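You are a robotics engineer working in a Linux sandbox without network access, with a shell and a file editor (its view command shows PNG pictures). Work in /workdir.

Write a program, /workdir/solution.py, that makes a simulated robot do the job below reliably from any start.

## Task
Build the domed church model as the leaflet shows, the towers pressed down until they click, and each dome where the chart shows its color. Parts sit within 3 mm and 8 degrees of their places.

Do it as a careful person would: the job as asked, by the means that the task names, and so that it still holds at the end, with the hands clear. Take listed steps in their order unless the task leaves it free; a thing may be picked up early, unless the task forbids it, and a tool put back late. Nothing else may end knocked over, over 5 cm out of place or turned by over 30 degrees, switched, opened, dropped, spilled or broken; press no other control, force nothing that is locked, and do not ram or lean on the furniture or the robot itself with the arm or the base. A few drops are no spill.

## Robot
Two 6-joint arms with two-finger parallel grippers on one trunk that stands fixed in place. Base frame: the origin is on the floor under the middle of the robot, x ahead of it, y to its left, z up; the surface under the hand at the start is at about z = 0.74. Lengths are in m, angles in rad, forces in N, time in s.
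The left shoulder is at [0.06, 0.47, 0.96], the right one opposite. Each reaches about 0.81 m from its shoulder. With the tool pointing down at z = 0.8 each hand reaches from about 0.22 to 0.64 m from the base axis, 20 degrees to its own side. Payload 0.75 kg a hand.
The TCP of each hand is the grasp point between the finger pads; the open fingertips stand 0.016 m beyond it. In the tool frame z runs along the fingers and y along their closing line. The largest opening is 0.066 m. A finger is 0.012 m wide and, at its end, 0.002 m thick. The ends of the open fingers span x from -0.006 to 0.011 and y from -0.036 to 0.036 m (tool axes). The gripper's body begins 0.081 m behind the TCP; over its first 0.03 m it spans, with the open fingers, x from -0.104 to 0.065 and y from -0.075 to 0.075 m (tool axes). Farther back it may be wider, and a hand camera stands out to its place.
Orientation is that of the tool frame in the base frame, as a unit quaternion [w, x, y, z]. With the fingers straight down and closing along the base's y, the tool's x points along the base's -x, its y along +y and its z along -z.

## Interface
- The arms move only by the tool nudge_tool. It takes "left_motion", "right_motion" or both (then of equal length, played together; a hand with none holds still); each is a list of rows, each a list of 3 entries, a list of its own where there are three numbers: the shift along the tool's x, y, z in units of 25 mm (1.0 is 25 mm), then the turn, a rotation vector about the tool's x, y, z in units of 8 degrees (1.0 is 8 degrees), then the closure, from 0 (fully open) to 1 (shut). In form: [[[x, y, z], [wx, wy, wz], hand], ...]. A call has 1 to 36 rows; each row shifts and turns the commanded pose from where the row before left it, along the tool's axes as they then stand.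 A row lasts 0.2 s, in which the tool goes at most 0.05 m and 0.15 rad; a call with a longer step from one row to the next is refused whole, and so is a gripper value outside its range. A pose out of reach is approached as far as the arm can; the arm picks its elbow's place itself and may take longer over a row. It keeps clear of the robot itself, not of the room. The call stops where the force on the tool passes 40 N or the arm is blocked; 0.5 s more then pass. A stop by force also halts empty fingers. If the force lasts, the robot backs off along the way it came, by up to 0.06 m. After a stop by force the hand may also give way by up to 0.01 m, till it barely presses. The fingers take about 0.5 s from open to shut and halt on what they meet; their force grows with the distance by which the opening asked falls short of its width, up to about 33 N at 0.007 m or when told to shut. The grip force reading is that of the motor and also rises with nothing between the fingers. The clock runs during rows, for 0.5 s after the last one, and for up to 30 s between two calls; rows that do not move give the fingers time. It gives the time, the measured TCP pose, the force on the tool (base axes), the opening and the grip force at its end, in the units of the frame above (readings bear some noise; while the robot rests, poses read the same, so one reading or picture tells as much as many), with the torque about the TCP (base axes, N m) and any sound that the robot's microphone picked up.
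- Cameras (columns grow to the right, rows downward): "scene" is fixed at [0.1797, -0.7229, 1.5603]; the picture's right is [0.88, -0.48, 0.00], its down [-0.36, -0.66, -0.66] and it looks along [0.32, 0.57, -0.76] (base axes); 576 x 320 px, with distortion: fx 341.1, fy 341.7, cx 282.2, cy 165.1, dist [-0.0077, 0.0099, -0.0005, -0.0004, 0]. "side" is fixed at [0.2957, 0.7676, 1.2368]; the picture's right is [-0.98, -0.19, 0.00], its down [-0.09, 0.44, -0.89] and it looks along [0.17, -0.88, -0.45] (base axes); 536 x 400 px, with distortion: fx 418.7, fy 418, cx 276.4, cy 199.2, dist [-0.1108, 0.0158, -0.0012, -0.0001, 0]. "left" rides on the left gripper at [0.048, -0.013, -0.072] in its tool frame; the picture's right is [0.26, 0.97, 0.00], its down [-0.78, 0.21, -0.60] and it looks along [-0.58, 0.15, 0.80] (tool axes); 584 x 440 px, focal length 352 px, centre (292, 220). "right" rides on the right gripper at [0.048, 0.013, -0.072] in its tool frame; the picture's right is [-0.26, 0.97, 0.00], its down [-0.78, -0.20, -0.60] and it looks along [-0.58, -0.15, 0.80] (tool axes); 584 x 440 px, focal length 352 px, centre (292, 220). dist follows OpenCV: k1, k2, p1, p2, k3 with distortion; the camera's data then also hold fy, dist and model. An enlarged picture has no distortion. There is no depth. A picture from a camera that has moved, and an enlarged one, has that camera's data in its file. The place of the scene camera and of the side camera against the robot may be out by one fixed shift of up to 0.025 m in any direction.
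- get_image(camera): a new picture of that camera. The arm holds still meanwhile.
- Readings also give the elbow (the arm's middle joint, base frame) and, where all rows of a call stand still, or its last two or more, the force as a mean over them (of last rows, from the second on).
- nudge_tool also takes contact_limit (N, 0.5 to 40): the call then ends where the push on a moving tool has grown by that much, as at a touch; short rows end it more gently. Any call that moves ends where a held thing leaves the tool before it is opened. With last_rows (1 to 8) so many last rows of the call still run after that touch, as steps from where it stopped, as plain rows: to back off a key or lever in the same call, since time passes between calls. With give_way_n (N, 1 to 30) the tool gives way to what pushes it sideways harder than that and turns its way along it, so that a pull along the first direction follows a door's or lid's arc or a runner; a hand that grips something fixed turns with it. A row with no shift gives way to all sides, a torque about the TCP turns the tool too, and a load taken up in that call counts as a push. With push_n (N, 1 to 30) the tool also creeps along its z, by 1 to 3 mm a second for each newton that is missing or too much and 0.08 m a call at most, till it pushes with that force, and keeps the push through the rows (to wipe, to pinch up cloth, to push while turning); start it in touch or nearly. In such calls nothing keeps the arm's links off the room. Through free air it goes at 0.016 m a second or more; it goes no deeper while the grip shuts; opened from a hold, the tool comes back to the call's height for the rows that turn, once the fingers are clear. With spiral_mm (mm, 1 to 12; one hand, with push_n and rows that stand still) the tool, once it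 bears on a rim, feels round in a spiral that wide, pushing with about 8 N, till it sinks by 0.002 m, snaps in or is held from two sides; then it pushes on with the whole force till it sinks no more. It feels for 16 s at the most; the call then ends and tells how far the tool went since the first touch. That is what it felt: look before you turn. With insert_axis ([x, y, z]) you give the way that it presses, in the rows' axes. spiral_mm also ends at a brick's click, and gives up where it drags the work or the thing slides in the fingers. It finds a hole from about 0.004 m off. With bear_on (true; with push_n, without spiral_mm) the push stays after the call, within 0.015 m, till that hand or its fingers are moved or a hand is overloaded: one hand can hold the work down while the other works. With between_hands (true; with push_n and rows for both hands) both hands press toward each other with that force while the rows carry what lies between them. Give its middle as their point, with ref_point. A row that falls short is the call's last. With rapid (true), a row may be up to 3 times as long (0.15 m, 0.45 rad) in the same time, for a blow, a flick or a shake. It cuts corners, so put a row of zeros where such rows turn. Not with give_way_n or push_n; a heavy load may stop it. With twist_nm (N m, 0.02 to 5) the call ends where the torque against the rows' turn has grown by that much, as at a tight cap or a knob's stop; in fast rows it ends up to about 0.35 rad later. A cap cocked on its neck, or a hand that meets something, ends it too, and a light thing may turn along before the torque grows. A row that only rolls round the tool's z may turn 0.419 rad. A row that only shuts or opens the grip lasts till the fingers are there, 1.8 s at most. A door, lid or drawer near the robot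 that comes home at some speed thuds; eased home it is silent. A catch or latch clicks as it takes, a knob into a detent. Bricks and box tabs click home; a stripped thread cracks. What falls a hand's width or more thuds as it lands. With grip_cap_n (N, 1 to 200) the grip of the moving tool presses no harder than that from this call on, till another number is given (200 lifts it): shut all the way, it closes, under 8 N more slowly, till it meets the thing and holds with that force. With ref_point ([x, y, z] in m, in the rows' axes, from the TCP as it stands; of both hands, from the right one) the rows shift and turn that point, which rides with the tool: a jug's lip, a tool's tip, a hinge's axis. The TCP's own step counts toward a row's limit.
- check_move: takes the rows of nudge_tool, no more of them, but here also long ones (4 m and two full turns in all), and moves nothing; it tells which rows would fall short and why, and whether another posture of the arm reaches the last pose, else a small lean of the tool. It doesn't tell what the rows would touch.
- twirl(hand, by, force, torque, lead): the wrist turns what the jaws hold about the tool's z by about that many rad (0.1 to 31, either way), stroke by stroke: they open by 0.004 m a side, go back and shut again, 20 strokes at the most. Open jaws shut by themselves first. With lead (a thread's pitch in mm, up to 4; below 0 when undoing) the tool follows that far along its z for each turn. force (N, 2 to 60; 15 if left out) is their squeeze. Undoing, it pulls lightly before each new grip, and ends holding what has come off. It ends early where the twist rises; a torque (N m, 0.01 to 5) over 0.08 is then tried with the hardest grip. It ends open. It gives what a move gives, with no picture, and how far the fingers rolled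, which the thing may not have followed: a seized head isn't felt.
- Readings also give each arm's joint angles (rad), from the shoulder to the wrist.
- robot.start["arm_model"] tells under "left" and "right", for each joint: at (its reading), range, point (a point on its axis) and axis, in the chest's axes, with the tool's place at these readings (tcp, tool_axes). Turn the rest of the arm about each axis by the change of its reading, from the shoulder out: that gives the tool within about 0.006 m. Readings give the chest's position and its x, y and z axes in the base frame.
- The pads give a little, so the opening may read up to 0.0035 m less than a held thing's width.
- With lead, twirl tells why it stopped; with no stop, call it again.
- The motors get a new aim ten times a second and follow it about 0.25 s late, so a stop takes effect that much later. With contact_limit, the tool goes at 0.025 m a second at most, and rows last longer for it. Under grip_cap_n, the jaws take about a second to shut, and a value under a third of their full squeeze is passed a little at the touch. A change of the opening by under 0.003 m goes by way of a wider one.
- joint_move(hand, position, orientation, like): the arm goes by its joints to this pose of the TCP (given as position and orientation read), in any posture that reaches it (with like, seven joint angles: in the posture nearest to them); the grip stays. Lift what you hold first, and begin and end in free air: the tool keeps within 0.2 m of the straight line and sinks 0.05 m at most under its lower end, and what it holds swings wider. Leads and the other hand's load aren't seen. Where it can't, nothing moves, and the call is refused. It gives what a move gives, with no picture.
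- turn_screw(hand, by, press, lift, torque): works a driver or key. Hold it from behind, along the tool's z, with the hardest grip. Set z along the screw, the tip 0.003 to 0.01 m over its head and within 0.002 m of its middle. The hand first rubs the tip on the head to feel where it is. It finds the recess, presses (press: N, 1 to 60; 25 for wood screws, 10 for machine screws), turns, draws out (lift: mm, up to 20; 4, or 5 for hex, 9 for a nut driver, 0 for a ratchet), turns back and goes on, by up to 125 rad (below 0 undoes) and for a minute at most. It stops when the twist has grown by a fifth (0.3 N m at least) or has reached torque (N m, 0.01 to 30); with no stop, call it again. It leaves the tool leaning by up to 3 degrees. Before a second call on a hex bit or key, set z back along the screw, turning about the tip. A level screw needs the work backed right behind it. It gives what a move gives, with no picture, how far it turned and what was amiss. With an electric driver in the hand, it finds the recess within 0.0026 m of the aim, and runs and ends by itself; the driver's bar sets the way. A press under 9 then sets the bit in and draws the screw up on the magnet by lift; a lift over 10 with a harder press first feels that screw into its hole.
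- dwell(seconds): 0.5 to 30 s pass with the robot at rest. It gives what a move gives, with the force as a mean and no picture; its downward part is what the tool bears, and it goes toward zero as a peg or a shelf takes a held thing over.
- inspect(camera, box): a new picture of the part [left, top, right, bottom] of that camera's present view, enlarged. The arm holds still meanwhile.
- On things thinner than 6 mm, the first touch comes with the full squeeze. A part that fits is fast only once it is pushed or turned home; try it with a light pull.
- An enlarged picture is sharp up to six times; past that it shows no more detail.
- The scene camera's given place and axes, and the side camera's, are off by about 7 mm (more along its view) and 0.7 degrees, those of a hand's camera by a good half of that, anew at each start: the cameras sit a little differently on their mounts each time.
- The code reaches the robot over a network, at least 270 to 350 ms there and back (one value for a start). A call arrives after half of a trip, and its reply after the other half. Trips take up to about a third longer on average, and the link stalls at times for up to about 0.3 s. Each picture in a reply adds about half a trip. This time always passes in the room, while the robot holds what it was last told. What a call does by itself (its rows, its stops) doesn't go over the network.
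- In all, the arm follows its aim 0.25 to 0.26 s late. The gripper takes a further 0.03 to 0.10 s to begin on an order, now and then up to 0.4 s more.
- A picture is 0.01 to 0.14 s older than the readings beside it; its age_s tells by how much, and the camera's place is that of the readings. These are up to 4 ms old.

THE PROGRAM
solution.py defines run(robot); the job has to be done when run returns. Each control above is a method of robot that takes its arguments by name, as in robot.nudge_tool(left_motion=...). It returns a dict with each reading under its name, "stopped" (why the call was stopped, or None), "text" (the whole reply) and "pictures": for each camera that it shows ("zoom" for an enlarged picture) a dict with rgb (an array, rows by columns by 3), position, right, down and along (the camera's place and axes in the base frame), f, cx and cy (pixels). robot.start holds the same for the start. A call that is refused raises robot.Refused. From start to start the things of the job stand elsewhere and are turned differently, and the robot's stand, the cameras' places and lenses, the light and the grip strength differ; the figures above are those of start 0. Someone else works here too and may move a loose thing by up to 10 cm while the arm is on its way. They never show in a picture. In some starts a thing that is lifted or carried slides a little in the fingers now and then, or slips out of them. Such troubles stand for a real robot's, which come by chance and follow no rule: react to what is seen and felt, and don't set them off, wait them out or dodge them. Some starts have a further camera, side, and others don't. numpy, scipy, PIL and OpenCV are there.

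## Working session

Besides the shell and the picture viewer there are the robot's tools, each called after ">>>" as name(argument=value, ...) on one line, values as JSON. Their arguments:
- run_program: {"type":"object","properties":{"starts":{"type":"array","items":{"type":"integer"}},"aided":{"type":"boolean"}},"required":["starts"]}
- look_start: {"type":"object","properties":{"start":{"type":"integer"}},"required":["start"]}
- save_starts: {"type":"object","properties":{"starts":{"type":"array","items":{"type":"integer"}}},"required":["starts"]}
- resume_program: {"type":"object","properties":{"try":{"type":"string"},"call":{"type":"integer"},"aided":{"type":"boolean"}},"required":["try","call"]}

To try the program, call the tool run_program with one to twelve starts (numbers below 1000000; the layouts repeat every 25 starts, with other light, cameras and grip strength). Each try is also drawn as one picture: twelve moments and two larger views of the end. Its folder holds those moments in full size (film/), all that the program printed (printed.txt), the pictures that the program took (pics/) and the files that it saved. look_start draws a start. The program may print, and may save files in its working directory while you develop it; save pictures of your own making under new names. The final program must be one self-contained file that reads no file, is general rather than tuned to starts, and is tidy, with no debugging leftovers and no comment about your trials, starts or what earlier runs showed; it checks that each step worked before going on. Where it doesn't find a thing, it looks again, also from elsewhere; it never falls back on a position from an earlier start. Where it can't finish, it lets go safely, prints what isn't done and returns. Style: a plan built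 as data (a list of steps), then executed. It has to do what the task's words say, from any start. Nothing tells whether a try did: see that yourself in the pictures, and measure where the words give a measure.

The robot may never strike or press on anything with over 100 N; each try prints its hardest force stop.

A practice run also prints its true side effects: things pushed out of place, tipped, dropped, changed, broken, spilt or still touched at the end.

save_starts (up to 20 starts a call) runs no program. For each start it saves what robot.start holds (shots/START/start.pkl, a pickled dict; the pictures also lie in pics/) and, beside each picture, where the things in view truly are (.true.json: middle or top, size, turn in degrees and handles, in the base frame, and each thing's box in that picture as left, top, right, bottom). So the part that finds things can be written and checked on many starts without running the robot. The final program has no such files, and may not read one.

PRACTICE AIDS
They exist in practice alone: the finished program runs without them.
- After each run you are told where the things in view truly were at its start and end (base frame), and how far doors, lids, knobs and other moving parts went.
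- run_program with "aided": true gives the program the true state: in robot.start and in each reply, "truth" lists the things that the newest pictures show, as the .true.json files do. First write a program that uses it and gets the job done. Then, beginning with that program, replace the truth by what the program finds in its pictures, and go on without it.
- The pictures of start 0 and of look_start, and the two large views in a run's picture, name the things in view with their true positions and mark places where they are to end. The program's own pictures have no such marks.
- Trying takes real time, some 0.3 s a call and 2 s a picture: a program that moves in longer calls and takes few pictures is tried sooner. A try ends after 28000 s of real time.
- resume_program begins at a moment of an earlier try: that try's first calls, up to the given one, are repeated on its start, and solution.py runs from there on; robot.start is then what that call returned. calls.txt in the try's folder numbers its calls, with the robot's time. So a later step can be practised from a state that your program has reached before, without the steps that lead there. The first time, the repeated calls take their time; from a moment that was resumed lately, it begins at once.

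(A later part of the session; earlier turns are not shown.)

View /workdir/pics/m.png

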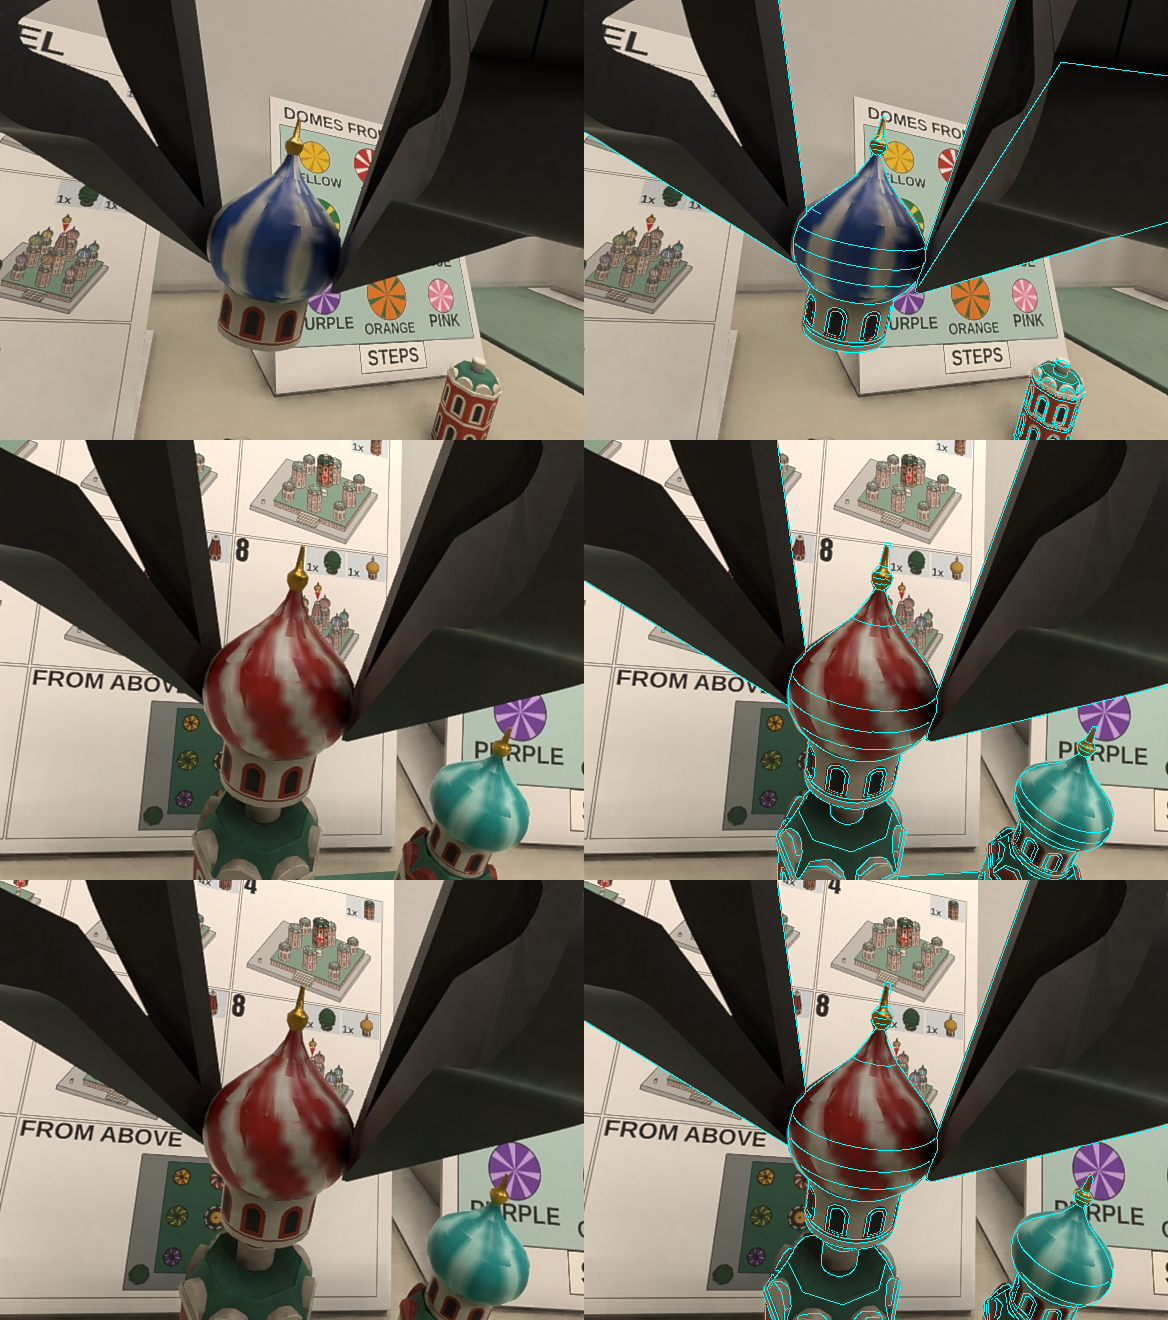

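```bash
cd /workdir && ls && wc -l src/*.py dev/*.py && cat src/00_head.py src/10_solids.py src/20_shapes.py
```

```text
dev
pics
runs
shots
solution.py
src
start0
    97 src/00_head.py
    93 src/10_solids.py
    99 src/20_shapes.py
   207 src/30_vision.py
   175 src/40_kinematics.py
   178 src/50_arm.py
   176 src/60_survey.py
    86 src/65_scene.py
   185 src/70_moves.py
   278 src/80_build.py
    67 dev/base0.py
    76 dev/lib.py
    65 dev/lib2.py
    15 dev/mont.py
    30 dev/partobs.py
    17 dev/plot.py
     6 dev/see.py
    68 dev/shapes.py
    19 dev/short.py
    13 dev/t_g.py
    13 dev/t_h.py
     6 dev/t_h2.py
     8 dev/t_h3.py
     7 dev/t_k.py
     9 dev/t_p1.py
    26 dev/t_p2.py
    19 dev/t_q.py
    21 dev/t_q2.py
    24 dev/t_reach.py
    37 dev/t_s1.py
    15 dev/t_s2.py
    20 dev/t_s3.py
    17 dev/t_shapes.py
    22 dev/t_shapes2.py
     7 dev/t_tr.py
    74 dev/trace.py
    34 dev/x1.py
    11 dev/x2.py
    25 dev/x3.py
    20 dev/x4.py
    11 dev/x5.py
    18 dev/x6.py
    23 dev/x7.py
    17 dev/x8.py
    19 dev/x9.py
   108 dev/xarm.py
  2561 total
"""Builds the domed church model with two arms, guided by the hand cameras.

The parts are found and measured by drawing their known shapes into the camera's
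view and moving the drawing until its edges lie on those of the picture.
"""
import functools
import itertools
from collections import namedtuple

import cv2
import numpy as np
from scipy.linalg import block_diag
from scipy.ndimage import maximum_filter1d, minimum_filter1d
from scipy.optimize import linear_sum_assignment
from scipy.spatial import ConvexHull
from scipy.spatial.transform import Rotation

cv2.setNumThreads(1)

MM = 0.001
DEG = np.pi / 180
UP = np.array([0.0, 0.0, 1.0])
TABLE_Z = 0.74
TABLE_RGB = np.array([180.0, 165.0, 140.0])

# Colours, relative to the table's
CREAM, DARK, BLACK = np.array([[1.27, 1.31, 1.35], [0.26, 0.26, 0.28], [0.2, 0.2, 0.22]])
RED, GREEN, GREY = np.array([[1.0, 0.4, 0.36], [0.43, 0.72, 0.68], [0.82, 0.88, 1.0]])
ORANGE, GOLD = np.array([[1.2, 0.68, 0.38], [1.0, 0.8, 0.3]])


# ---------------------------------------------------------------------------
# Poses (4 x 4 matrices)
# ---------------------------------------------------------------------------

def rot(vector):
    return cv2.Rodrigues(np.array(vector, float))[0]


def rot_vector(matrix):
    return Rotation.from_matrix(matrix[:3, :3]).as_rotvec()


def pose(position=(0, 0, 0), rotation=None):
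    result = np.eye(4)
    result[:3, 3] = position
    if rotation is not None:
        result[:3, :3] = rotation
    return result


def upright(position, yaw=0.0):
    return pose(position, rot(UP * yaw))


def inverse(frame):
    return pose(-frame[:3, :3].T @ frame[:3, 3], frame[:3, :3].T)


def carry(frame, points):
    return np.asarray(points) @ frame[:3, :3].T + frame[:3, 3]


def shifted(frame, offset):
    return pose(frame[:3, 3] + offset, frame[:3, :3])


def nudged(frame, twist):
    """The frame shifted by twist[:3] and turned about its origin by twist[3:]."""
    return pose(frame[:3, 3] + twist[:3], rot(twist[3:]) @ frame[:3, :3])


def twist_between(start, end):
    return np.r_[end[:3, 3] - start[:3, 3], rot_vector(end[:3, :3] @ start[:3, :3].T)]


def yaw_of(frame):
    return np.arctan2(frame[1, 0], frame[0, 0])


def tilt_of(frame):
    return np.arccos(np.clip(frame[2, 2], -1, 1))


def wrap(angle, period=2 * np.pi):
    return (angle + period / 2) % period - period / 2


def unit(vector):
    return vector / max(np.linalg.norm(vector), 1e-12)


def spread(shift, turn):
    """Covariance of a twist from the standard deviations of its shift and turn."""
    return np.diag(np.r_[np.broadcast_to(shift, 3), np.broadcast_to(turn, 3)] ** 2.0)


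# ---------------------------------------------------------------------------
# Solids that can be drawn by casting rays (sizes in mm)
# ---------------------------------------------------------------------------

class Block:
    """A convex solid: the hull of its corners."""

    def __init__(self, corners, paint):
        self.corners = np.array(corners, float)
        self.paint = paint
        planes = np.unique(ConvexHull(self.corners).equations.round(5), axis=0)
        self.normals, self.offsets = planes[:, :3].astype(np.float32), planes[:, 3]

    def hit(self, origin, rays):
        slope = self.normals @ rays.T.astype(np.float32)
        slope[slope == 0] = 1e-9
        reach = -(self.normals @ origin + self.offsets).astype(np.float32)[:, None] / slope
        entering = np.where(slope < 0, reach, -np.inf)
        depth = entering.max(0)
        met = np.flatnonzero((depth > 0) & (depth < np.where(slope > 0, reach, np.inf).min(0)))
        return met, depth[met], self.normals[entering[:, met].argmax(0)]


class Turned:
    """A solid turned about an upright axis, from its outline of (z, radius) points."""

    def __init__(self, outline, paint, at=(0, 0)):
        z, radius = np.array(outline, float).T
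        z, radius = np.r_[z[0] - 0.02, z, z[-1] + 0.02], np.r_[0, radius, 0]
        self.low, self.high = z[:-1, None], z[1:, None]
        self.slope = (np.diff(radius) / np.diff(z))[:, None]
        self.waist = radius[:-1, None] - self.slope * self.low
        self.at, self.paint = np.r_[at, 0.0], paint
        self.corners = self.at + np.vstack([ring(radius.max(), z[0]), ring(radius.max(), z[-1])])

    def hit(self, origin, rays):
        x, y, z = origin - self.at
        level = rays[:, 0] ** 2 + rays[:, 1] ** 2
        radius, growth = self.waist + self.slope * z, self.slope * rays[:, 2]
        a = level - growth ** 2
        b = x * rays[:, 0] + y * rays[:, 1] - radius * growth
        square = b * b - a * (x * x + y * y - radius ** 2)
        reach = (-b - np.sqrt(np.abs(square))) / np.where(a == 0, 1e-12, a)
        height = z + reach * rays[:, 2]
        reach[(square < 0) | (height < self.low) | (height > self.high) | (reach < 0)] = np.inf
        depth = reach.min(0)
        met = np.flatnonzero(np.isfinite(depth))
        outward = np.array([x, y]) + depth[met, None] * rays[met, :2]
        outward /= np.linalg.norm(outward, axis=1, keepdims=True) + 1e-9
        normals = np.c_[outward, -self.slope[reach[:, met].argmin(0), 0]]
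        return met, depth[met], normals / np.linalg.norm(normals, axis=1, keepdims=True)


def ring(apothem, z):
    """The corners of an octagon whose flats face along the axes."""
    angle = (np.arange(8) + 0.5) * np.pi / 4
    radius = apothem / np.cos(np.pi / 8)
    return np.c_[radius * np.cos(angle), radius * np.sin(angle), np.full(8, z)]


def octagon(levels, paint):
    return Block(np.vstack([ring(apothem, z) for z, apothem in levels]), paint)


def box(xs, ys, zs, paint):
    return Block(list(itertools.product(xs, ys, zs)), paint)


def peg(radius, foot, top, at=(0, 0)):
    return Turned([(foot, radius), (top - 0.9, radius), (top, radius - 0.8)], CREAM, at)


def across_flat(points):
    """How far points lie sideways from the middle of their eighth of the circle."""
    angle = wrap(np.arctan2(points[:, 1], points[:, 0]), np.pi / 4)
    return np.hypot(points[:, 0], points[:, 1]) * np.sin(angle)


def wall(ground, trim, half_width, frame, windows, bands=(), across=across_flat):
    """A paint with framed, arched windows (sill, top) and bands (foot, top) of trim."""
    def paint(points):
        side, z = np.abs(across(points)), points[:, 2]
        colour = np.tile(ground, (len(points), 1))
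        for foot, top in bands:
            colour[(z > foot) & (z < top)] = trim
        for sill, top in windows:
            outside = np.hypot(side, np.maximum(z - top + half_width, 0)) - half_width
            colour[(outside < frame) & (z > sill - frame * 0.6)] = trim
            colour[(outside < 0) & (z > sill)] = DARK
        return colour
    return paint


# ---------------------------------------------------------------------------
# The kit (sizes in mm; colours relative to the table's)
# ---------------------------------------------------------------------------

DECK_MIDDLE, DECK_TOP, PLAZA_TOP, PEG_PITCH = np.array([17.5, 8.5]), 34.0, 14.0, 70.0
TREE_SPOT = np.array([-104.5, -91.5])


def base_solids():
    """The base; its steps face -y."""
    x, y = DECK_MIDDLE

    def across(points):
        off = points[:, :2] - DECK_MIDDLE
        return wrap(np.where(np.abs(off[:, 0]) > np.abs(off[:, 1]), off[:, 1], off[:, 0]) + 7.92, 15.83)

    solids = [box((-127.5, 127.5), (-116.5, 116.5), (0, PLAZA_TOP), GREY),
              box((x - 94.6, x + 94.6), (y - 94.6, y + 94.6), (PLAZA_TOP, 31.1),
                  wall(RED * 0.7, CREAM * 0.7, 2.9, 1.2, [(18, 28)], across=across)),
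              box((x - 97, x + 97), (y - 97, y + 97), (31.1, DECK_TOP), GREEN),
              peg(3.25, PLAZA_TOP, PLAZA_TOP + 12, TREE_SPOT)]
    for step in range(4):
        solids.append(box((x - 26, x + 26), (y - 121.6 + 6.75 * step, y - 94.6),
                          (PLAZA_TOP, PLAZA_TOP + 4.3 * (step + 1)), CREAM * 0.95))
    for spot in itertools.product((-1, 0, 1), repeat=2):
        radius = (8.75, 6.25, 4.25)[np.abs(spot).sum()]
        solids.append(peg(radius, DECK_TOP, DECK_TOP + 12, DECK_MIDDLE + PEG_PITCH * np.array(spot)))
    return solids


def tower_solids(apothem, eaves, roof, peg_radius, paint, trim):
    solids = [octagon([(0, apothem), (eaves - 2.5, apothem)], paint),
              octagon([(eaves - 2.5, apothem + 0.8), (eaves, apothem + 0.8)], trim),
              octagon([(eaves, apothem), (roof, apothem * 0.73)], GREEN),
              peg(peg_radius, roof, roof + 9)]
    gable = np.array([(apothem - np.sin(t) - depth, 0.37 * apothem * np.cos(t), eaves + 6.2 * np.sin(t))
                      for t in np.linspace(0, np.pi, 5) for depth in (0, 2)])
    return solids + [Block(gable @ rot(UP * side * np.pi / 4).T, trim) for side in range(8)]


def dome_solids(radius, height, drum, colour):
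    shares = np.array([(0, 0.67), (0.08, 0.84), (0.18, 0.96), (0.3, 1), (0.42, 0.96), (0.54, 0.8),
                       (0.66, 0.56), (0.8, 0.28), (1, 0.04)])
    bulb = shares * (height - 23, radius) + (13.3, 0)
    finial = np.array([(-10, 0.9), (-8.7, 2.1), (-7.5, 2.45), (-6.3, 2.1), (-5, 1.1), (0, 0.5)])
    windows = wall(CREAM * 0.85, RED * 0.8, 0.145 * drum, 0.9, [(3.8, 10.2)], [(1.8, 2.8)])
    return [Turned([(0, drum), (13.3, drum)], windows), Turned(bulb, np.array(colour)),
            Turned(finial + (height, 0), GOLD)]


def spire_solids():
    def tent(points):
        rib = np.abs(across_flat(points)) > np.hypot(*points[:, :2].T) * np.sin(np.pi / 8) - 0.55
        return np.where(rib[:, None], CREAM * 0.95, RED * 0.9)

    return [octagon([(0, 14.3), (15.4, 14.3)], wall(CREAM * 0.9, RED, 2.6, 1.1, [(3.1, 10.5)], [(0.6, 1.7)])),
            octagon([(15.4, 14.3), (55.5, 7.2)], tent), octagon([(55.5, 7.9), (57.5, 7.9)], CREAM),
            peg(3.25, 57.5, 67)]


def tree_solids():
    crown = [(9, 8), (12, 13.5), (16, 15.6), (21, 16.5), (27, 16.3), (33, 14.4), (38, 11), (42, 6.5), (44, 2)]
    return [Turned([(0, 11.6), (3, 11.6), (4, 6.3), (9, 6.3)], np.array([0.36, 0.29, 0.27])),
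            Turned(crown, np.array([0.33, 0.52, 0.42]))]


def finger_solids(opening):
    """Both fingers in the tool's axes."""
    tip = [(x, y, 17.5) for x in (-2.1, 8.0) for y in (0.26, 1.9)]
    root = [(x, y, -60) for x in (-29.6, 23.7) for y in (7.9, 35.8)]
    corners = np.array(tip + root) + (0, opening / 2 / MM, 0)
    return [Block(corners * (1, side, 1), BLACK) for side in (-1, 1)]


# seat: where the next part rests; grip: height and width at which the fingers hold it
Kind = namedtuple("Kind", "solids radius height seat grip_height grip_width sided")

BASE = base_solids()
KINDS = {
    "short tower": Kind(tower_solids(14.3, 38, 46, 3.4, wall(CREAM * 0.95, RED, 2.2, 1.3, [(8, 27)], [(2.7, 4)]), RED),
                        16.3, 55, 46, 26, 28.6, True),
    "tall tower": Kind(tower_solids(17.1, 58.5, 67.5, 4.9, wall(RED, CREAM * 0.95, 2.7, 1.4, [(9, 24), (35.5, 50.5)],
                                                              [(3, 4.6), (31, 32.6)]), CREAM * 0.95),
                       19.4, 76.5, 67.5, 44, 34.2, True),
    "central tower": Kind(tower_solids(20.3, 76, 85, 6.6, wall(ORANGE, CREAM * 0.95, 3.1, 1.6, [(8, 20), (31, 43), (54, 66)],
                                                             [(2.8, 4.8), (25.2, 27.2), (47.6, 49.6)]), CREAM * 0.95),
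                          22.8, 94, 85, 62, 40.6, True),
    "tent spire": Kind(spire_solids(), 15.5, 67, 57.5, 10, 28.6, True),
    "tree": Kind(tree_solids(), 16.5, 44, None, 23, 32, False),
    "gold dome": Kind(dome_solids(11.4, 46, 7.4, GOLD), 11.5, 46, None, 20, 23, False),
}
for name, colour in (("pink", (1.25, 0.85, 1.05)), ("purple", (0.7, 0.5, 0.95)),
                     ("teal", (0.35, 0.85, 0.92)), ("yellow", (1.3, 1.1, 0.4))):
    KINDS[name + " dome"] = Kind(dome_solids(14.3, 52, 9.5, colour), 14.5, 52, None, 22, 29, False)
for name, colour in (("orange", (1.0, 0.68, 0.36)), ("blue", (0.5, 0.65, 1.1)),
                     ("green", (0.6, 0.82, 0.4)), ("red", (1.1, 0.6, 0.58))):
    KINDS[name + " dome"] = Kind(dome_solids(18.1, 60, 12, colour), 18, 60, None, 24, 36, False)
```

```bash
cd /workdir && cat src/30_vision.py src/40_kinematics.py
```

```text
# ---------------------------------------------------------------------------
# Drawing things into a camera's view, and fitting them to its picture
# ---------------------------------------------------------------------------

Drawing = namedtuple("Drawing", "colour owner depth")
Edges = namedtuple("Edges", "points normals profiles owner")
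Fit = namedtuple("Fit", "frame covariance score seen")

CHANNELS = np.array([[0.22, 0.26, 0.12], [0.7, -0.7, 0], [0.3, 0.3, -0.6]], np.float32)
PROFILE = 3


class Lens:
    """A pinhole camera; pixel centres have whole coordinates."""

    def __init__(self, f, cx, cy, width, height):
        self.f, self.centre, self.size = f, np.array([cx, cy]), np.array([width, height])

    def project(self, points):
        points = np.asarray(points)
        return points[..., :2] / np.maximum(points[..., 2:], 1e-4) * self.f + self.centre

    def rays(self, pixels):
        flat = (np.asarray(pixels, float) - self.centre) / self.f
        return np.concatenate([flat, np.ones(flat.shape[:-1] + (1,))], -1)

    def window(self, points, margin=0):
        """The part of the picture (low and high corner) that holds these points."""
        if points[:, 2].max() < 0.01:
            return np.zeros(2, int), np.zeros(2, int)
        pixels = self.project(points)
        low = np.clip(np.floor(pixels.min(0)) - margin, 0, self.size)
        high = np.clip(np.ceil(pixels.max(0)) + 1 + margin, 0, self.size)
        return low.astype(int), high.astype(int)

    def cropped(self, low, high):
        return Lens(self.f, *(self.centre - low), *(high - low))

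    def reduced(self, factor):
        return Lens(self.f / factor, *((self.centre + 0.5) / factor - 0.5), *(self.size // factor))


def draw(lens, things, up):
    """Draws (solids, frame) pairs, placed in the camera's axes, in front of the table."""
    width, height = lens.size
    colour = np.ones((height, width, 3), np.float32)
    owner = np.full((height, width), -1)
    depth = np.full((height, width), np.inf)
    all_rays = lens.rays(np.stack(np.meshgrid(np.arange(width), np.arange(height)), -1))
    for index, (solids, frame) in enumerate(things):
        origin, light = inverse(frame)[:3, 3] / MM, up @ frame[:3, :3]
        for solid in solids:
            low, high = lens.window(carry(frame, solid.corners * MM))
            if (high <= low).any():
                continue
            rays = all_rays[low[1]:high[1], low[0]:high[0]].reshape(-1, 3) @ frame[:3, :3]
            met, reach, normals = solid.hit(origin, rays)
            rows, columns = np.divmod(met, high[0] - low[0])
            nearer = reach * MM < depth[rows + low[1], columns + low[0]]
            pixels = rows[nearer] + low[1], columns[nearer] + low[0]
            paint = solid.paint
            if callable(paint):
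                paint = paint(origin + reach[nearer, None] * rays[met[nearer]])
            colour[pixels] = paint * (0.7 + 0.3 * normals[nearer] @ light)[:, None]
            owner[pixels], depth[pixels] = index, reach[nearer] * MM
    return Drawing(colour, owner, depth)


def features(colour, blur):
    return cv2.GaussianBlur(colour, (0, 0), blur) @ CHANNELS.T


def profiles(image, pixels, normals, reach):
    """The image's slope along lines across edges, `reach` pixels to either side."""
    steps = np.arange(-reach - 1, reach + 2)[None, :, None]
    where = (pixels[:, None] + steps * normals[:, None]).astype(np.float32)
    values = cv2.remap(image, where, None, cv2.INTER_LINEAR, borderMode=cv2.BORDER_REPLICATE)
    return values[:, 2:] - values[:, :-2]


def find_edges(lens, drawing, wanted, most=900):
    """Points on the drawn edges that belong to the wanted things."""
    image = features(drawing.colour, 1.0)
    dx, dy = (cv2.Scharr(image, -1, *order) / 32 for order in ((1, 0), (0, 1)))
    xx, xy, yy = (cv2.GaussianBlur((a * b).sum(2), (0, 0), 0.8)
                  for a, b in ((dx, dx), (dx, dy), (dy, dy)))
    strength = np.sqrt((dx * dx + dy * dy).sum(2))
    straight = np.hypot(xx - yy, 2 * xy) > 0.7 * (xx + yy)
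    rows, columns = np.nonzero((strength > 0.022) & straight)
    angle = 0.5 * np.arctan2(2 * xy[rows, columns], (xx - yy)[rows, columns])
    normals, pixels = np.c_[np.cos(angle), np.sin(angle)], np.c_[columns, rows]
    keep = ((pixels >= 3) & (pixels < lens.size - 3)).all(1)
    normals, pixels = normals[keep], pixels[keep]

    def beside(values, step):
        x, y = np.rint(pixels + step * normals).astype(int).T
        return values[y, x]

    depths = np.array([beside(drawing.depth, step) for step in (0, -1.4, 1.4)])
    owners = np.array([beside(drawing.owner, step) for step in (0, -1.4, 1.4)])
    front = np.where(depths[0] < depths.min(0) * 1.03, 0, depths.argmin(0)), np.arange(len(pixels))
    ridge = beside(strength, 0) >= np.maximum(beside(strength, -1), beside(strength, 1))
    keep = np.flatnonzero(ridge & np.isin(owners[front], wanted))
    if len(keep) > most:
        keep = np.random.default_rng(0).choice(keep, most, replace=False)
    if len(keep) < 8:
        return None
    points = lens.rays(pixels[keep]) * depths[front][keep, None]
    shapes = profiles(image, pixels[keep], normals[keep], PROFILE)
    return Edges(points, normals[keep], shapes, owners[front][keep])


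def match_edges(lens, image, edges, reach):
    """For each edge, the three likeliest shifts across it, with their likeness."""
    pixels = lens.project(edges.points)
    seen = profiles(image, pixels, edges.normals, PROFILE + reach + 1)
    seen = np.lib.stride_tricks.sliding_window_view(seen, 2 * PROFILE + 1, axis=1)
    product = np.einsum("nkcs,nsc->nk", seen, edges.profiles)
    own, other = (edges.profiles ** 2).sum((1, 2))[:, None], (seen ** 2).sum((2, 3))
    likeness = product / np.sqrt(own * (other + 0.08 * own))
    before, middle, after = likeness[:, :-2], likeness[:, 1:-1], likeness[:, 2:]
    peaks = np.where((middle >= before) & (middle > after), middle, 0)
    best = np.argsort(-peaks, axis=1)[:, :3]
    before, middle, after = (np.take_along_axis(product[:, k:], best, 1) for k in range(3))
    fraction = np.clip(0.5 * (after - before) / np.maximum(2 * middle - before - after, 1e-6), -1, 1)
    return best - reach + fraction, np.take_along_axis(peaks, best, 1)


def edge_jacobian(lens, edges, pivot):
    """How far each edge moves across itself under a twist about the pivot."""
    points, normals = edges.points, edges.normals
    pull = np.c_[normals, -(normals * points[:, :2]).sum(1) / points[:, 2]] * lens.f / points[:, 2:]
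    return np.c_[pull, np.cross(points - pivot, pull)]


def settle_edges(jacobian, shifts, likeness, noise, information, expected, reach):
    """The twist that lays most edges on a match, by ever narrower weighting."""
    twist, trust = np.zeros(len(expected)), np.clip((likeness - 0.45) / 0.45, 0, 1) ** 2
    for width in np.r_[np.geomspace(reach * 0.7, 0.9, 7), 0.9, 0.9]:
        closeness = trust * np.exp(-0.5 * ((shifts - (jacobian @ twist)[:, None]) / width) ** 2)
        share = closeness / (closeness.sum(1, keepdims=True) + 0.3)
        weight = jacobian.T / noise ** 2
        total = (weight * share.sum(1)) @ jacobian + information
        twist = np.linalg.solve(total, weight @ (share * shifts).sum(1) + information @ expected)
    return twist, total, closeness.max(1)


class View:
    """A picture, coloured so that the table is white, with the camera's supposed pose."""

    def __init__(self, colour, lens, frame, foreground=()):
        self.colour, self.lens, self.frame = colour, lens, frame
        self.foreground = list(foreground)
        self.levels, self.hidden = {}, None

    def sample(self, image, points):
        """The image's values at a grid of points in the room, and which points are in sight."""
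        if self.hidden is None:
            fingers = np.uint8(draw(self.lens.reduced(4), self.foreground, UP).owner >= 0)
            self.hidden = cv2.resize(cv2.dilate(fingers, np.ones((3, 3))), tuple(self.lens.size))
        pixels = self.lens.project(carry(inverse(self.frame), points)).astype(np.float32)
        hidden = cv2.remap(self.hidden, pixels, None, cv2.INTER_NEAREST, borderValue=1)
        return cv2.remap(image, pixels, None, cv2.INTER_LINEAR), hidden == 0

    def level(self, factor):
        if factor not in self.levels:
            lens = self.lens.reduced(factor)
            width, height = lens.size * factor
            small = cv2.resize(self.colour[:height, :width], tuple(lens.size),
                               interpolation=cv2.INTER_AREA)
            self.levels[factor] = lens, features(small, 0.8)
        return self.levels[factor]

    def sketch(self, factor, movers, others, margin):
        """Draws the things (in the camera's axes) around the movers; gives lens, corner, drawing."""
        lens = self.level(factor)[0]
        corners = np.vstack([carry(frame, solid.corners * MM)
                             for solids, frame in movers for solid in solids])
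        low, high = lens.window(corners, margin)
        if (high - low < 2 * margin).any():
            return None
        lens = lens.cropped(low, high)
        return lens, low, draw(lens, movers + others + self.foreground, self.frame[2, :3])

    def fit(self, group, frame, covariance, others=(), levels=(4, 2, 1), reach=6, start=None):
        """Fits the pose of a rigid group of things; all is in the camera's axes."""
        prior, information = frame, np.linalg.inv(covariance)
        frame = prior if start is None else start
        result = Fit(frame, covariance, 0.0, 0)
        for factor in levels:
            movers = [(solids, frame @ place) for solids, place in group]
            sketch = self.sketch(factor, movers, list(others), 8)
            edges = sketch and find_edges(sketch[0], sketch[2], range(len(group)))
            if not edges:
                continue
            lens, image = self.level(factor)
            shifts, likeness = match_edges(lens, image, edges, reach)
            noise = np.hypot(0.4, 0.2 * MM * lens.f / edges.points[:, 2])
            twist, total, matched = settle_edges(
                edge_jacobian(lens, edges, frame[:3, 3]), shifts, likeness,
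                noise * np.sqrt(max(1, len(noise) / 60)), information,
                twist_between(frame, prior), reach)
            frame = nudged(frame, twist)
            result = Fit(frame, np.linalg.inv(total), matched.mean(), len(matched))
        return result


# ---------------------------------------------------------------------------
# The arms' geometry, and what the pictures tell about their hidden errors
# ---------------------------------------------------------------------------

HANDS = ("left", "right")
SIDE = {"left": 1, "right": -1}
SHOULDER = {hand: np.array([0.06, 0.47 * SIDE[hand], 0.96]) for hand in HANDS}
UPPER_ARM = np.array([0.05955, 0.0, 0.3])
FOREARM, WRIST_TO_TCP = 0.3, 0.1997
JOINT_AXES = np.array([[0, 0, 1], [0, 1, 0], [0, 1, 0], [0, 0, 1], [0, 1, 0], [0, 0, 1]], float)
JOINT_LOW = np.array([-3.0, -1.7, 0.42, -2.9, 0.12, -2.95])
JOINT_HIGH = np.array([3.0, 1.16, 2.85, 2.9, 2.1, 2.95])
FINGERS_DOWN = np.diag([-1.0, 1.0, -1.0])


def forward(hand, joints):
    """The tool's pose, and each joint's axis and a point on it."""
    rotation, point, axes, points = np.eye(3), SHOULDER[hand], [], []
    links = (None, UPPER_ARM, UP * FOREARM, None, None, UP * WRIST_TO_TCP)
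    for axis, angle, link in zip(JOINT_AXES, joints, links):
        axes.append(rotation @ axis)
        points.append(point)
        rotation = rotation @ rot(axis * angle)
        if link is not None:
            point = point + rotation @ link
    return pose(point, rotation), np.array(axes), np.array(points)


def joints_for(hand, tools):
    """The joint angles (elbow up) for tool poses; not numbers beyond the arm's length."""
    x, y, z = (tools[..., :3, 3] - tools[..., :3, 2] * WRIST_TO_TCP - SHOULDER[hand]).T
    upper, crook = np.linalg.norm(UPPER_ARM), np.arctan2(UPPER_ARM[0], UPPER_ARM[2])
    cosine = (x * x + y * y + z * z - upper ** 2 - FOREARM ** 2) / (2 * upper * FOREARM)
    bend, waist = np.arccos(np.where(np.abs(cosine) < 1, cosine, np.nan)), np.arctan2(y, x)
    rise = np.arctan2(np.hypot(x, y), z) - np.arctan2(FOREARM * np.sin(bend), upper + FOREARM * cosine)
    axes = np.stack([arm_direction(waist, rise + bend + np.pi / 2),
                     arm_direction(waist + np.pi / 2, 0 * waist + np.pi / 2),
                     arm_direction(waist, rise + bend)], -2)
    rest = axes @ tools[..., :3, :3]
    return np.stack([waist, rise - crook, bend + crook, np.arctan2(rest[..., 1, 2], rest[..., 0, 2]),
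                     np.arccos(np.clip(rest[..., 2, 2], -1, 1)),
                     np.arctan2(rest[..., 2, 1], -rest[..., 2, 0])], -1)


def arm_direction(waist, pitch):
    return np.stack([np.cos(waist) * np.sin(pitch), np.sin(waist) * np.sin(pitch), np.cos(pitch)], -1)


def leeway(joints):
    """How far the joints are from their limits (rad); negative out of reach."""
    return np.nan_to_num(np.minimum(joints - JOINT_LOW, JOINT_HIGH - joints), nan=-1).min(-1)


def read_joints(reply, hand):
    signs = np.array([-SIDE[hand], 1, 1, -SIDE[hand], 1, -SIDE[hand]])
    return np.delete(reply[hand + "_joint angles"], 2) * signs


def read_tool(reply, hand):
    w, x, y, z = reply[hand + "_orientation"]
    return pose(reply[hand + "_position"], Rotation.from_quat([x, y, z, w]).as_matrix())


def read_camera(picture):
    axes = np.array([picture["right"], picture["down"], picture["along"]]).T
    return pose(picture["position"], Rotation.from_matrix(axes).as_matrix())


def lever(offset):
    """Takes a twist about one point to the same twist about a point `offset` away."""
    result = np.eye(6)
    result[:3, 3:] = np.cross(offset, np.eye(3))
    return result


def turned_axes(rotation):
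    return np.kron(np.eye(2), rotation)


Sighting = namedtuple("Sighting", "hand joints fit stand")


class Calibration:
    """Each arm's joint offsets, camera mount and footing, fitted to sightings of things.

    The things stand upright on the table; their poses (stands) are fitted along.
    """

    def __init__(self, start):
        self.mount = {hand: inverse(read_tool(start, hand)) @ read_camera(start["pictures"][hand])
                      for hand in HANDS}
        self.jaws = {hand: np.eye(4) for hand in HANDS}
        self.mount_prior = {hand: (self.mount[hand], spread(5 * MM, 0.5 * DEG)) for hand in HANDS}
        self.offsets = {hand: np.zeros(6) for hand in HANDS}
        self.footing = {hand: pose(SHOULDER[hand]) for hand in HANDS}
        self.sightings, self.stands = [], []
        self.covariance = None

    def root(self, hand):
        return self.footing[hand] @ pose(-SHOULDER[hand])

    def true_tool(self, hand, joints):
        return self.root(hand) @ forward(hand, joints + self.offsets[hand])[0] @ self.jaws[hand]

    def camera(self, hand, joints):
        return self.true_tool(hand, joints) @ self.mount[hand]

    def jacobian(self, hand, joints):
        """The tool's twist for each joint's turn."""
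        tool, axes, points = forward(hand, joints + self.offsets[hand])
        return np.c_[np.cross(axes, tool[:3, 3] - points), axes].T

    def joints_for(self, hand, tools):
        """The joint readings at which the tool truly has these poses."""
        tools = inverse(self.root(hand)) @ tools @ inverse(self.jaws[hand])
        return joints_for(hand, tools) - self.offsets[hand]

    def add(self, stand, fits):
        """Takes in one thing's (view, fit) pairs."""
        for view, fit in fits:
            spin = wrap(yaw_of(stand) - yaw_of(view.frame @ fit.frame))
            if len(self.stands):
                axis = fit.frame[:3, 2]
                fit = fit._replace(frame=fit.frame @ upright(np.zeros(3), spin),
                                   covariance=fit.covariance + np.outer(*[np.r_[0, 0, 0, axis]] * 2))
            self.sightings.append(Sighting(view.hand, view.joints, fit, len(self.stands)))
        self.stands.append(stand)

    def linearised(self, sighting):
        """A sighting's misfit, and how the unknowns change it."""
        hand, stand = sighting.hand, self.stands[sighting.stand]
        tool = self.true_tool(hand, sighting.joints)
        camera, spot = tool @ self.mount[hand], stand[:3, 3]
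        _, axes, points = forward(hand, sighting.joints + self.offsets[hand])
        rows = np.zeros((6, 6 + len(self.stands), 6))
        first = 3 * HANDS.index(hand)
        rows[:, first] = -np.c_[np.cross(axes, spot - points), axes].T
        rows[:, first + 1] = -lever(spot - camera[:3, 3]) @ turned_axes(tool[:3, :3])
        rows[:, first + 2] = -lever(spot - SHOULDER[hand])
        rows[:, 6 + sighting.stand] = np.eye(6)
        misfit = twist_between(inverse(camera) @ stand, sighting.fit.frame)
        return misfit, turned_axes(camera[:3, :3].T) @ rows.reshape(6, -1)

    def priors(self):
        """(covariance, pull) for each block of six unknowns."""
        for hand in HANDS:
            mount, covariance = self.mount_prior[hand]
            yield np.diag([0.025, 0.012, 0.012, 0.04, 0.04, 0.03]) ** 2, -self.offsets[hand]
            yield covariance, twist_between(self.mount[hand], mount)
            yield (spread(2 * MM, [0.004, 0.004, 0.0001]),
                   twist_between(self.footing[hand], pose(SHOULDER[hand])))
        for stand in self.stands:
            level = upright(np.r_[stand[:2, 3], TABLE_Z], yaw_of(stand))
            yield spread([1, 1, 0.2 * MM], [0.0005, 0.0005, 1]), twist_between(stand, level)

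    def solve(self, rounds=3):
        for _ in range(rounds):
            blocks = [(np.linalg.inv(covariance), pull) for covariance, pull in self.priors()]
            total = block_diag(*[information for information, _ in blocks])
            pull = np.concatenate([information @ pull for information, pull in blocks])
            for sighting in self.sightings:
                misfit, rows = self.linearised(sighting)
                weight = np.linalg.inv(sighting.fit.covariance + spread(0.3 * MM, 0.08 * DEG))
                weight /= np.sqrt(1 + misfit @ weight @ misfit / 12)
                total += rows.T @ weight @ rows
                pull += rows.T @ weight @ misfit
            self.covariance = np.linalg.inv(total)
            steps = (self.covariance @ pull).reshape(-1, 6)
            for hand, (offsets, mount, footing) in zip(HANDS, steps[:6].reshape(2, 3, 6)):
                self.offsets[hand] = self.offsets[hand] + offsets
                self.mount[hand] = nudged(self.mount[hand], mount)
                self.footing[hand] = nudged(self.footing[hand], footing)
            self.stands = [nudged(stand, step) for stand, step in zip(self.stands, steps[6:])]
```

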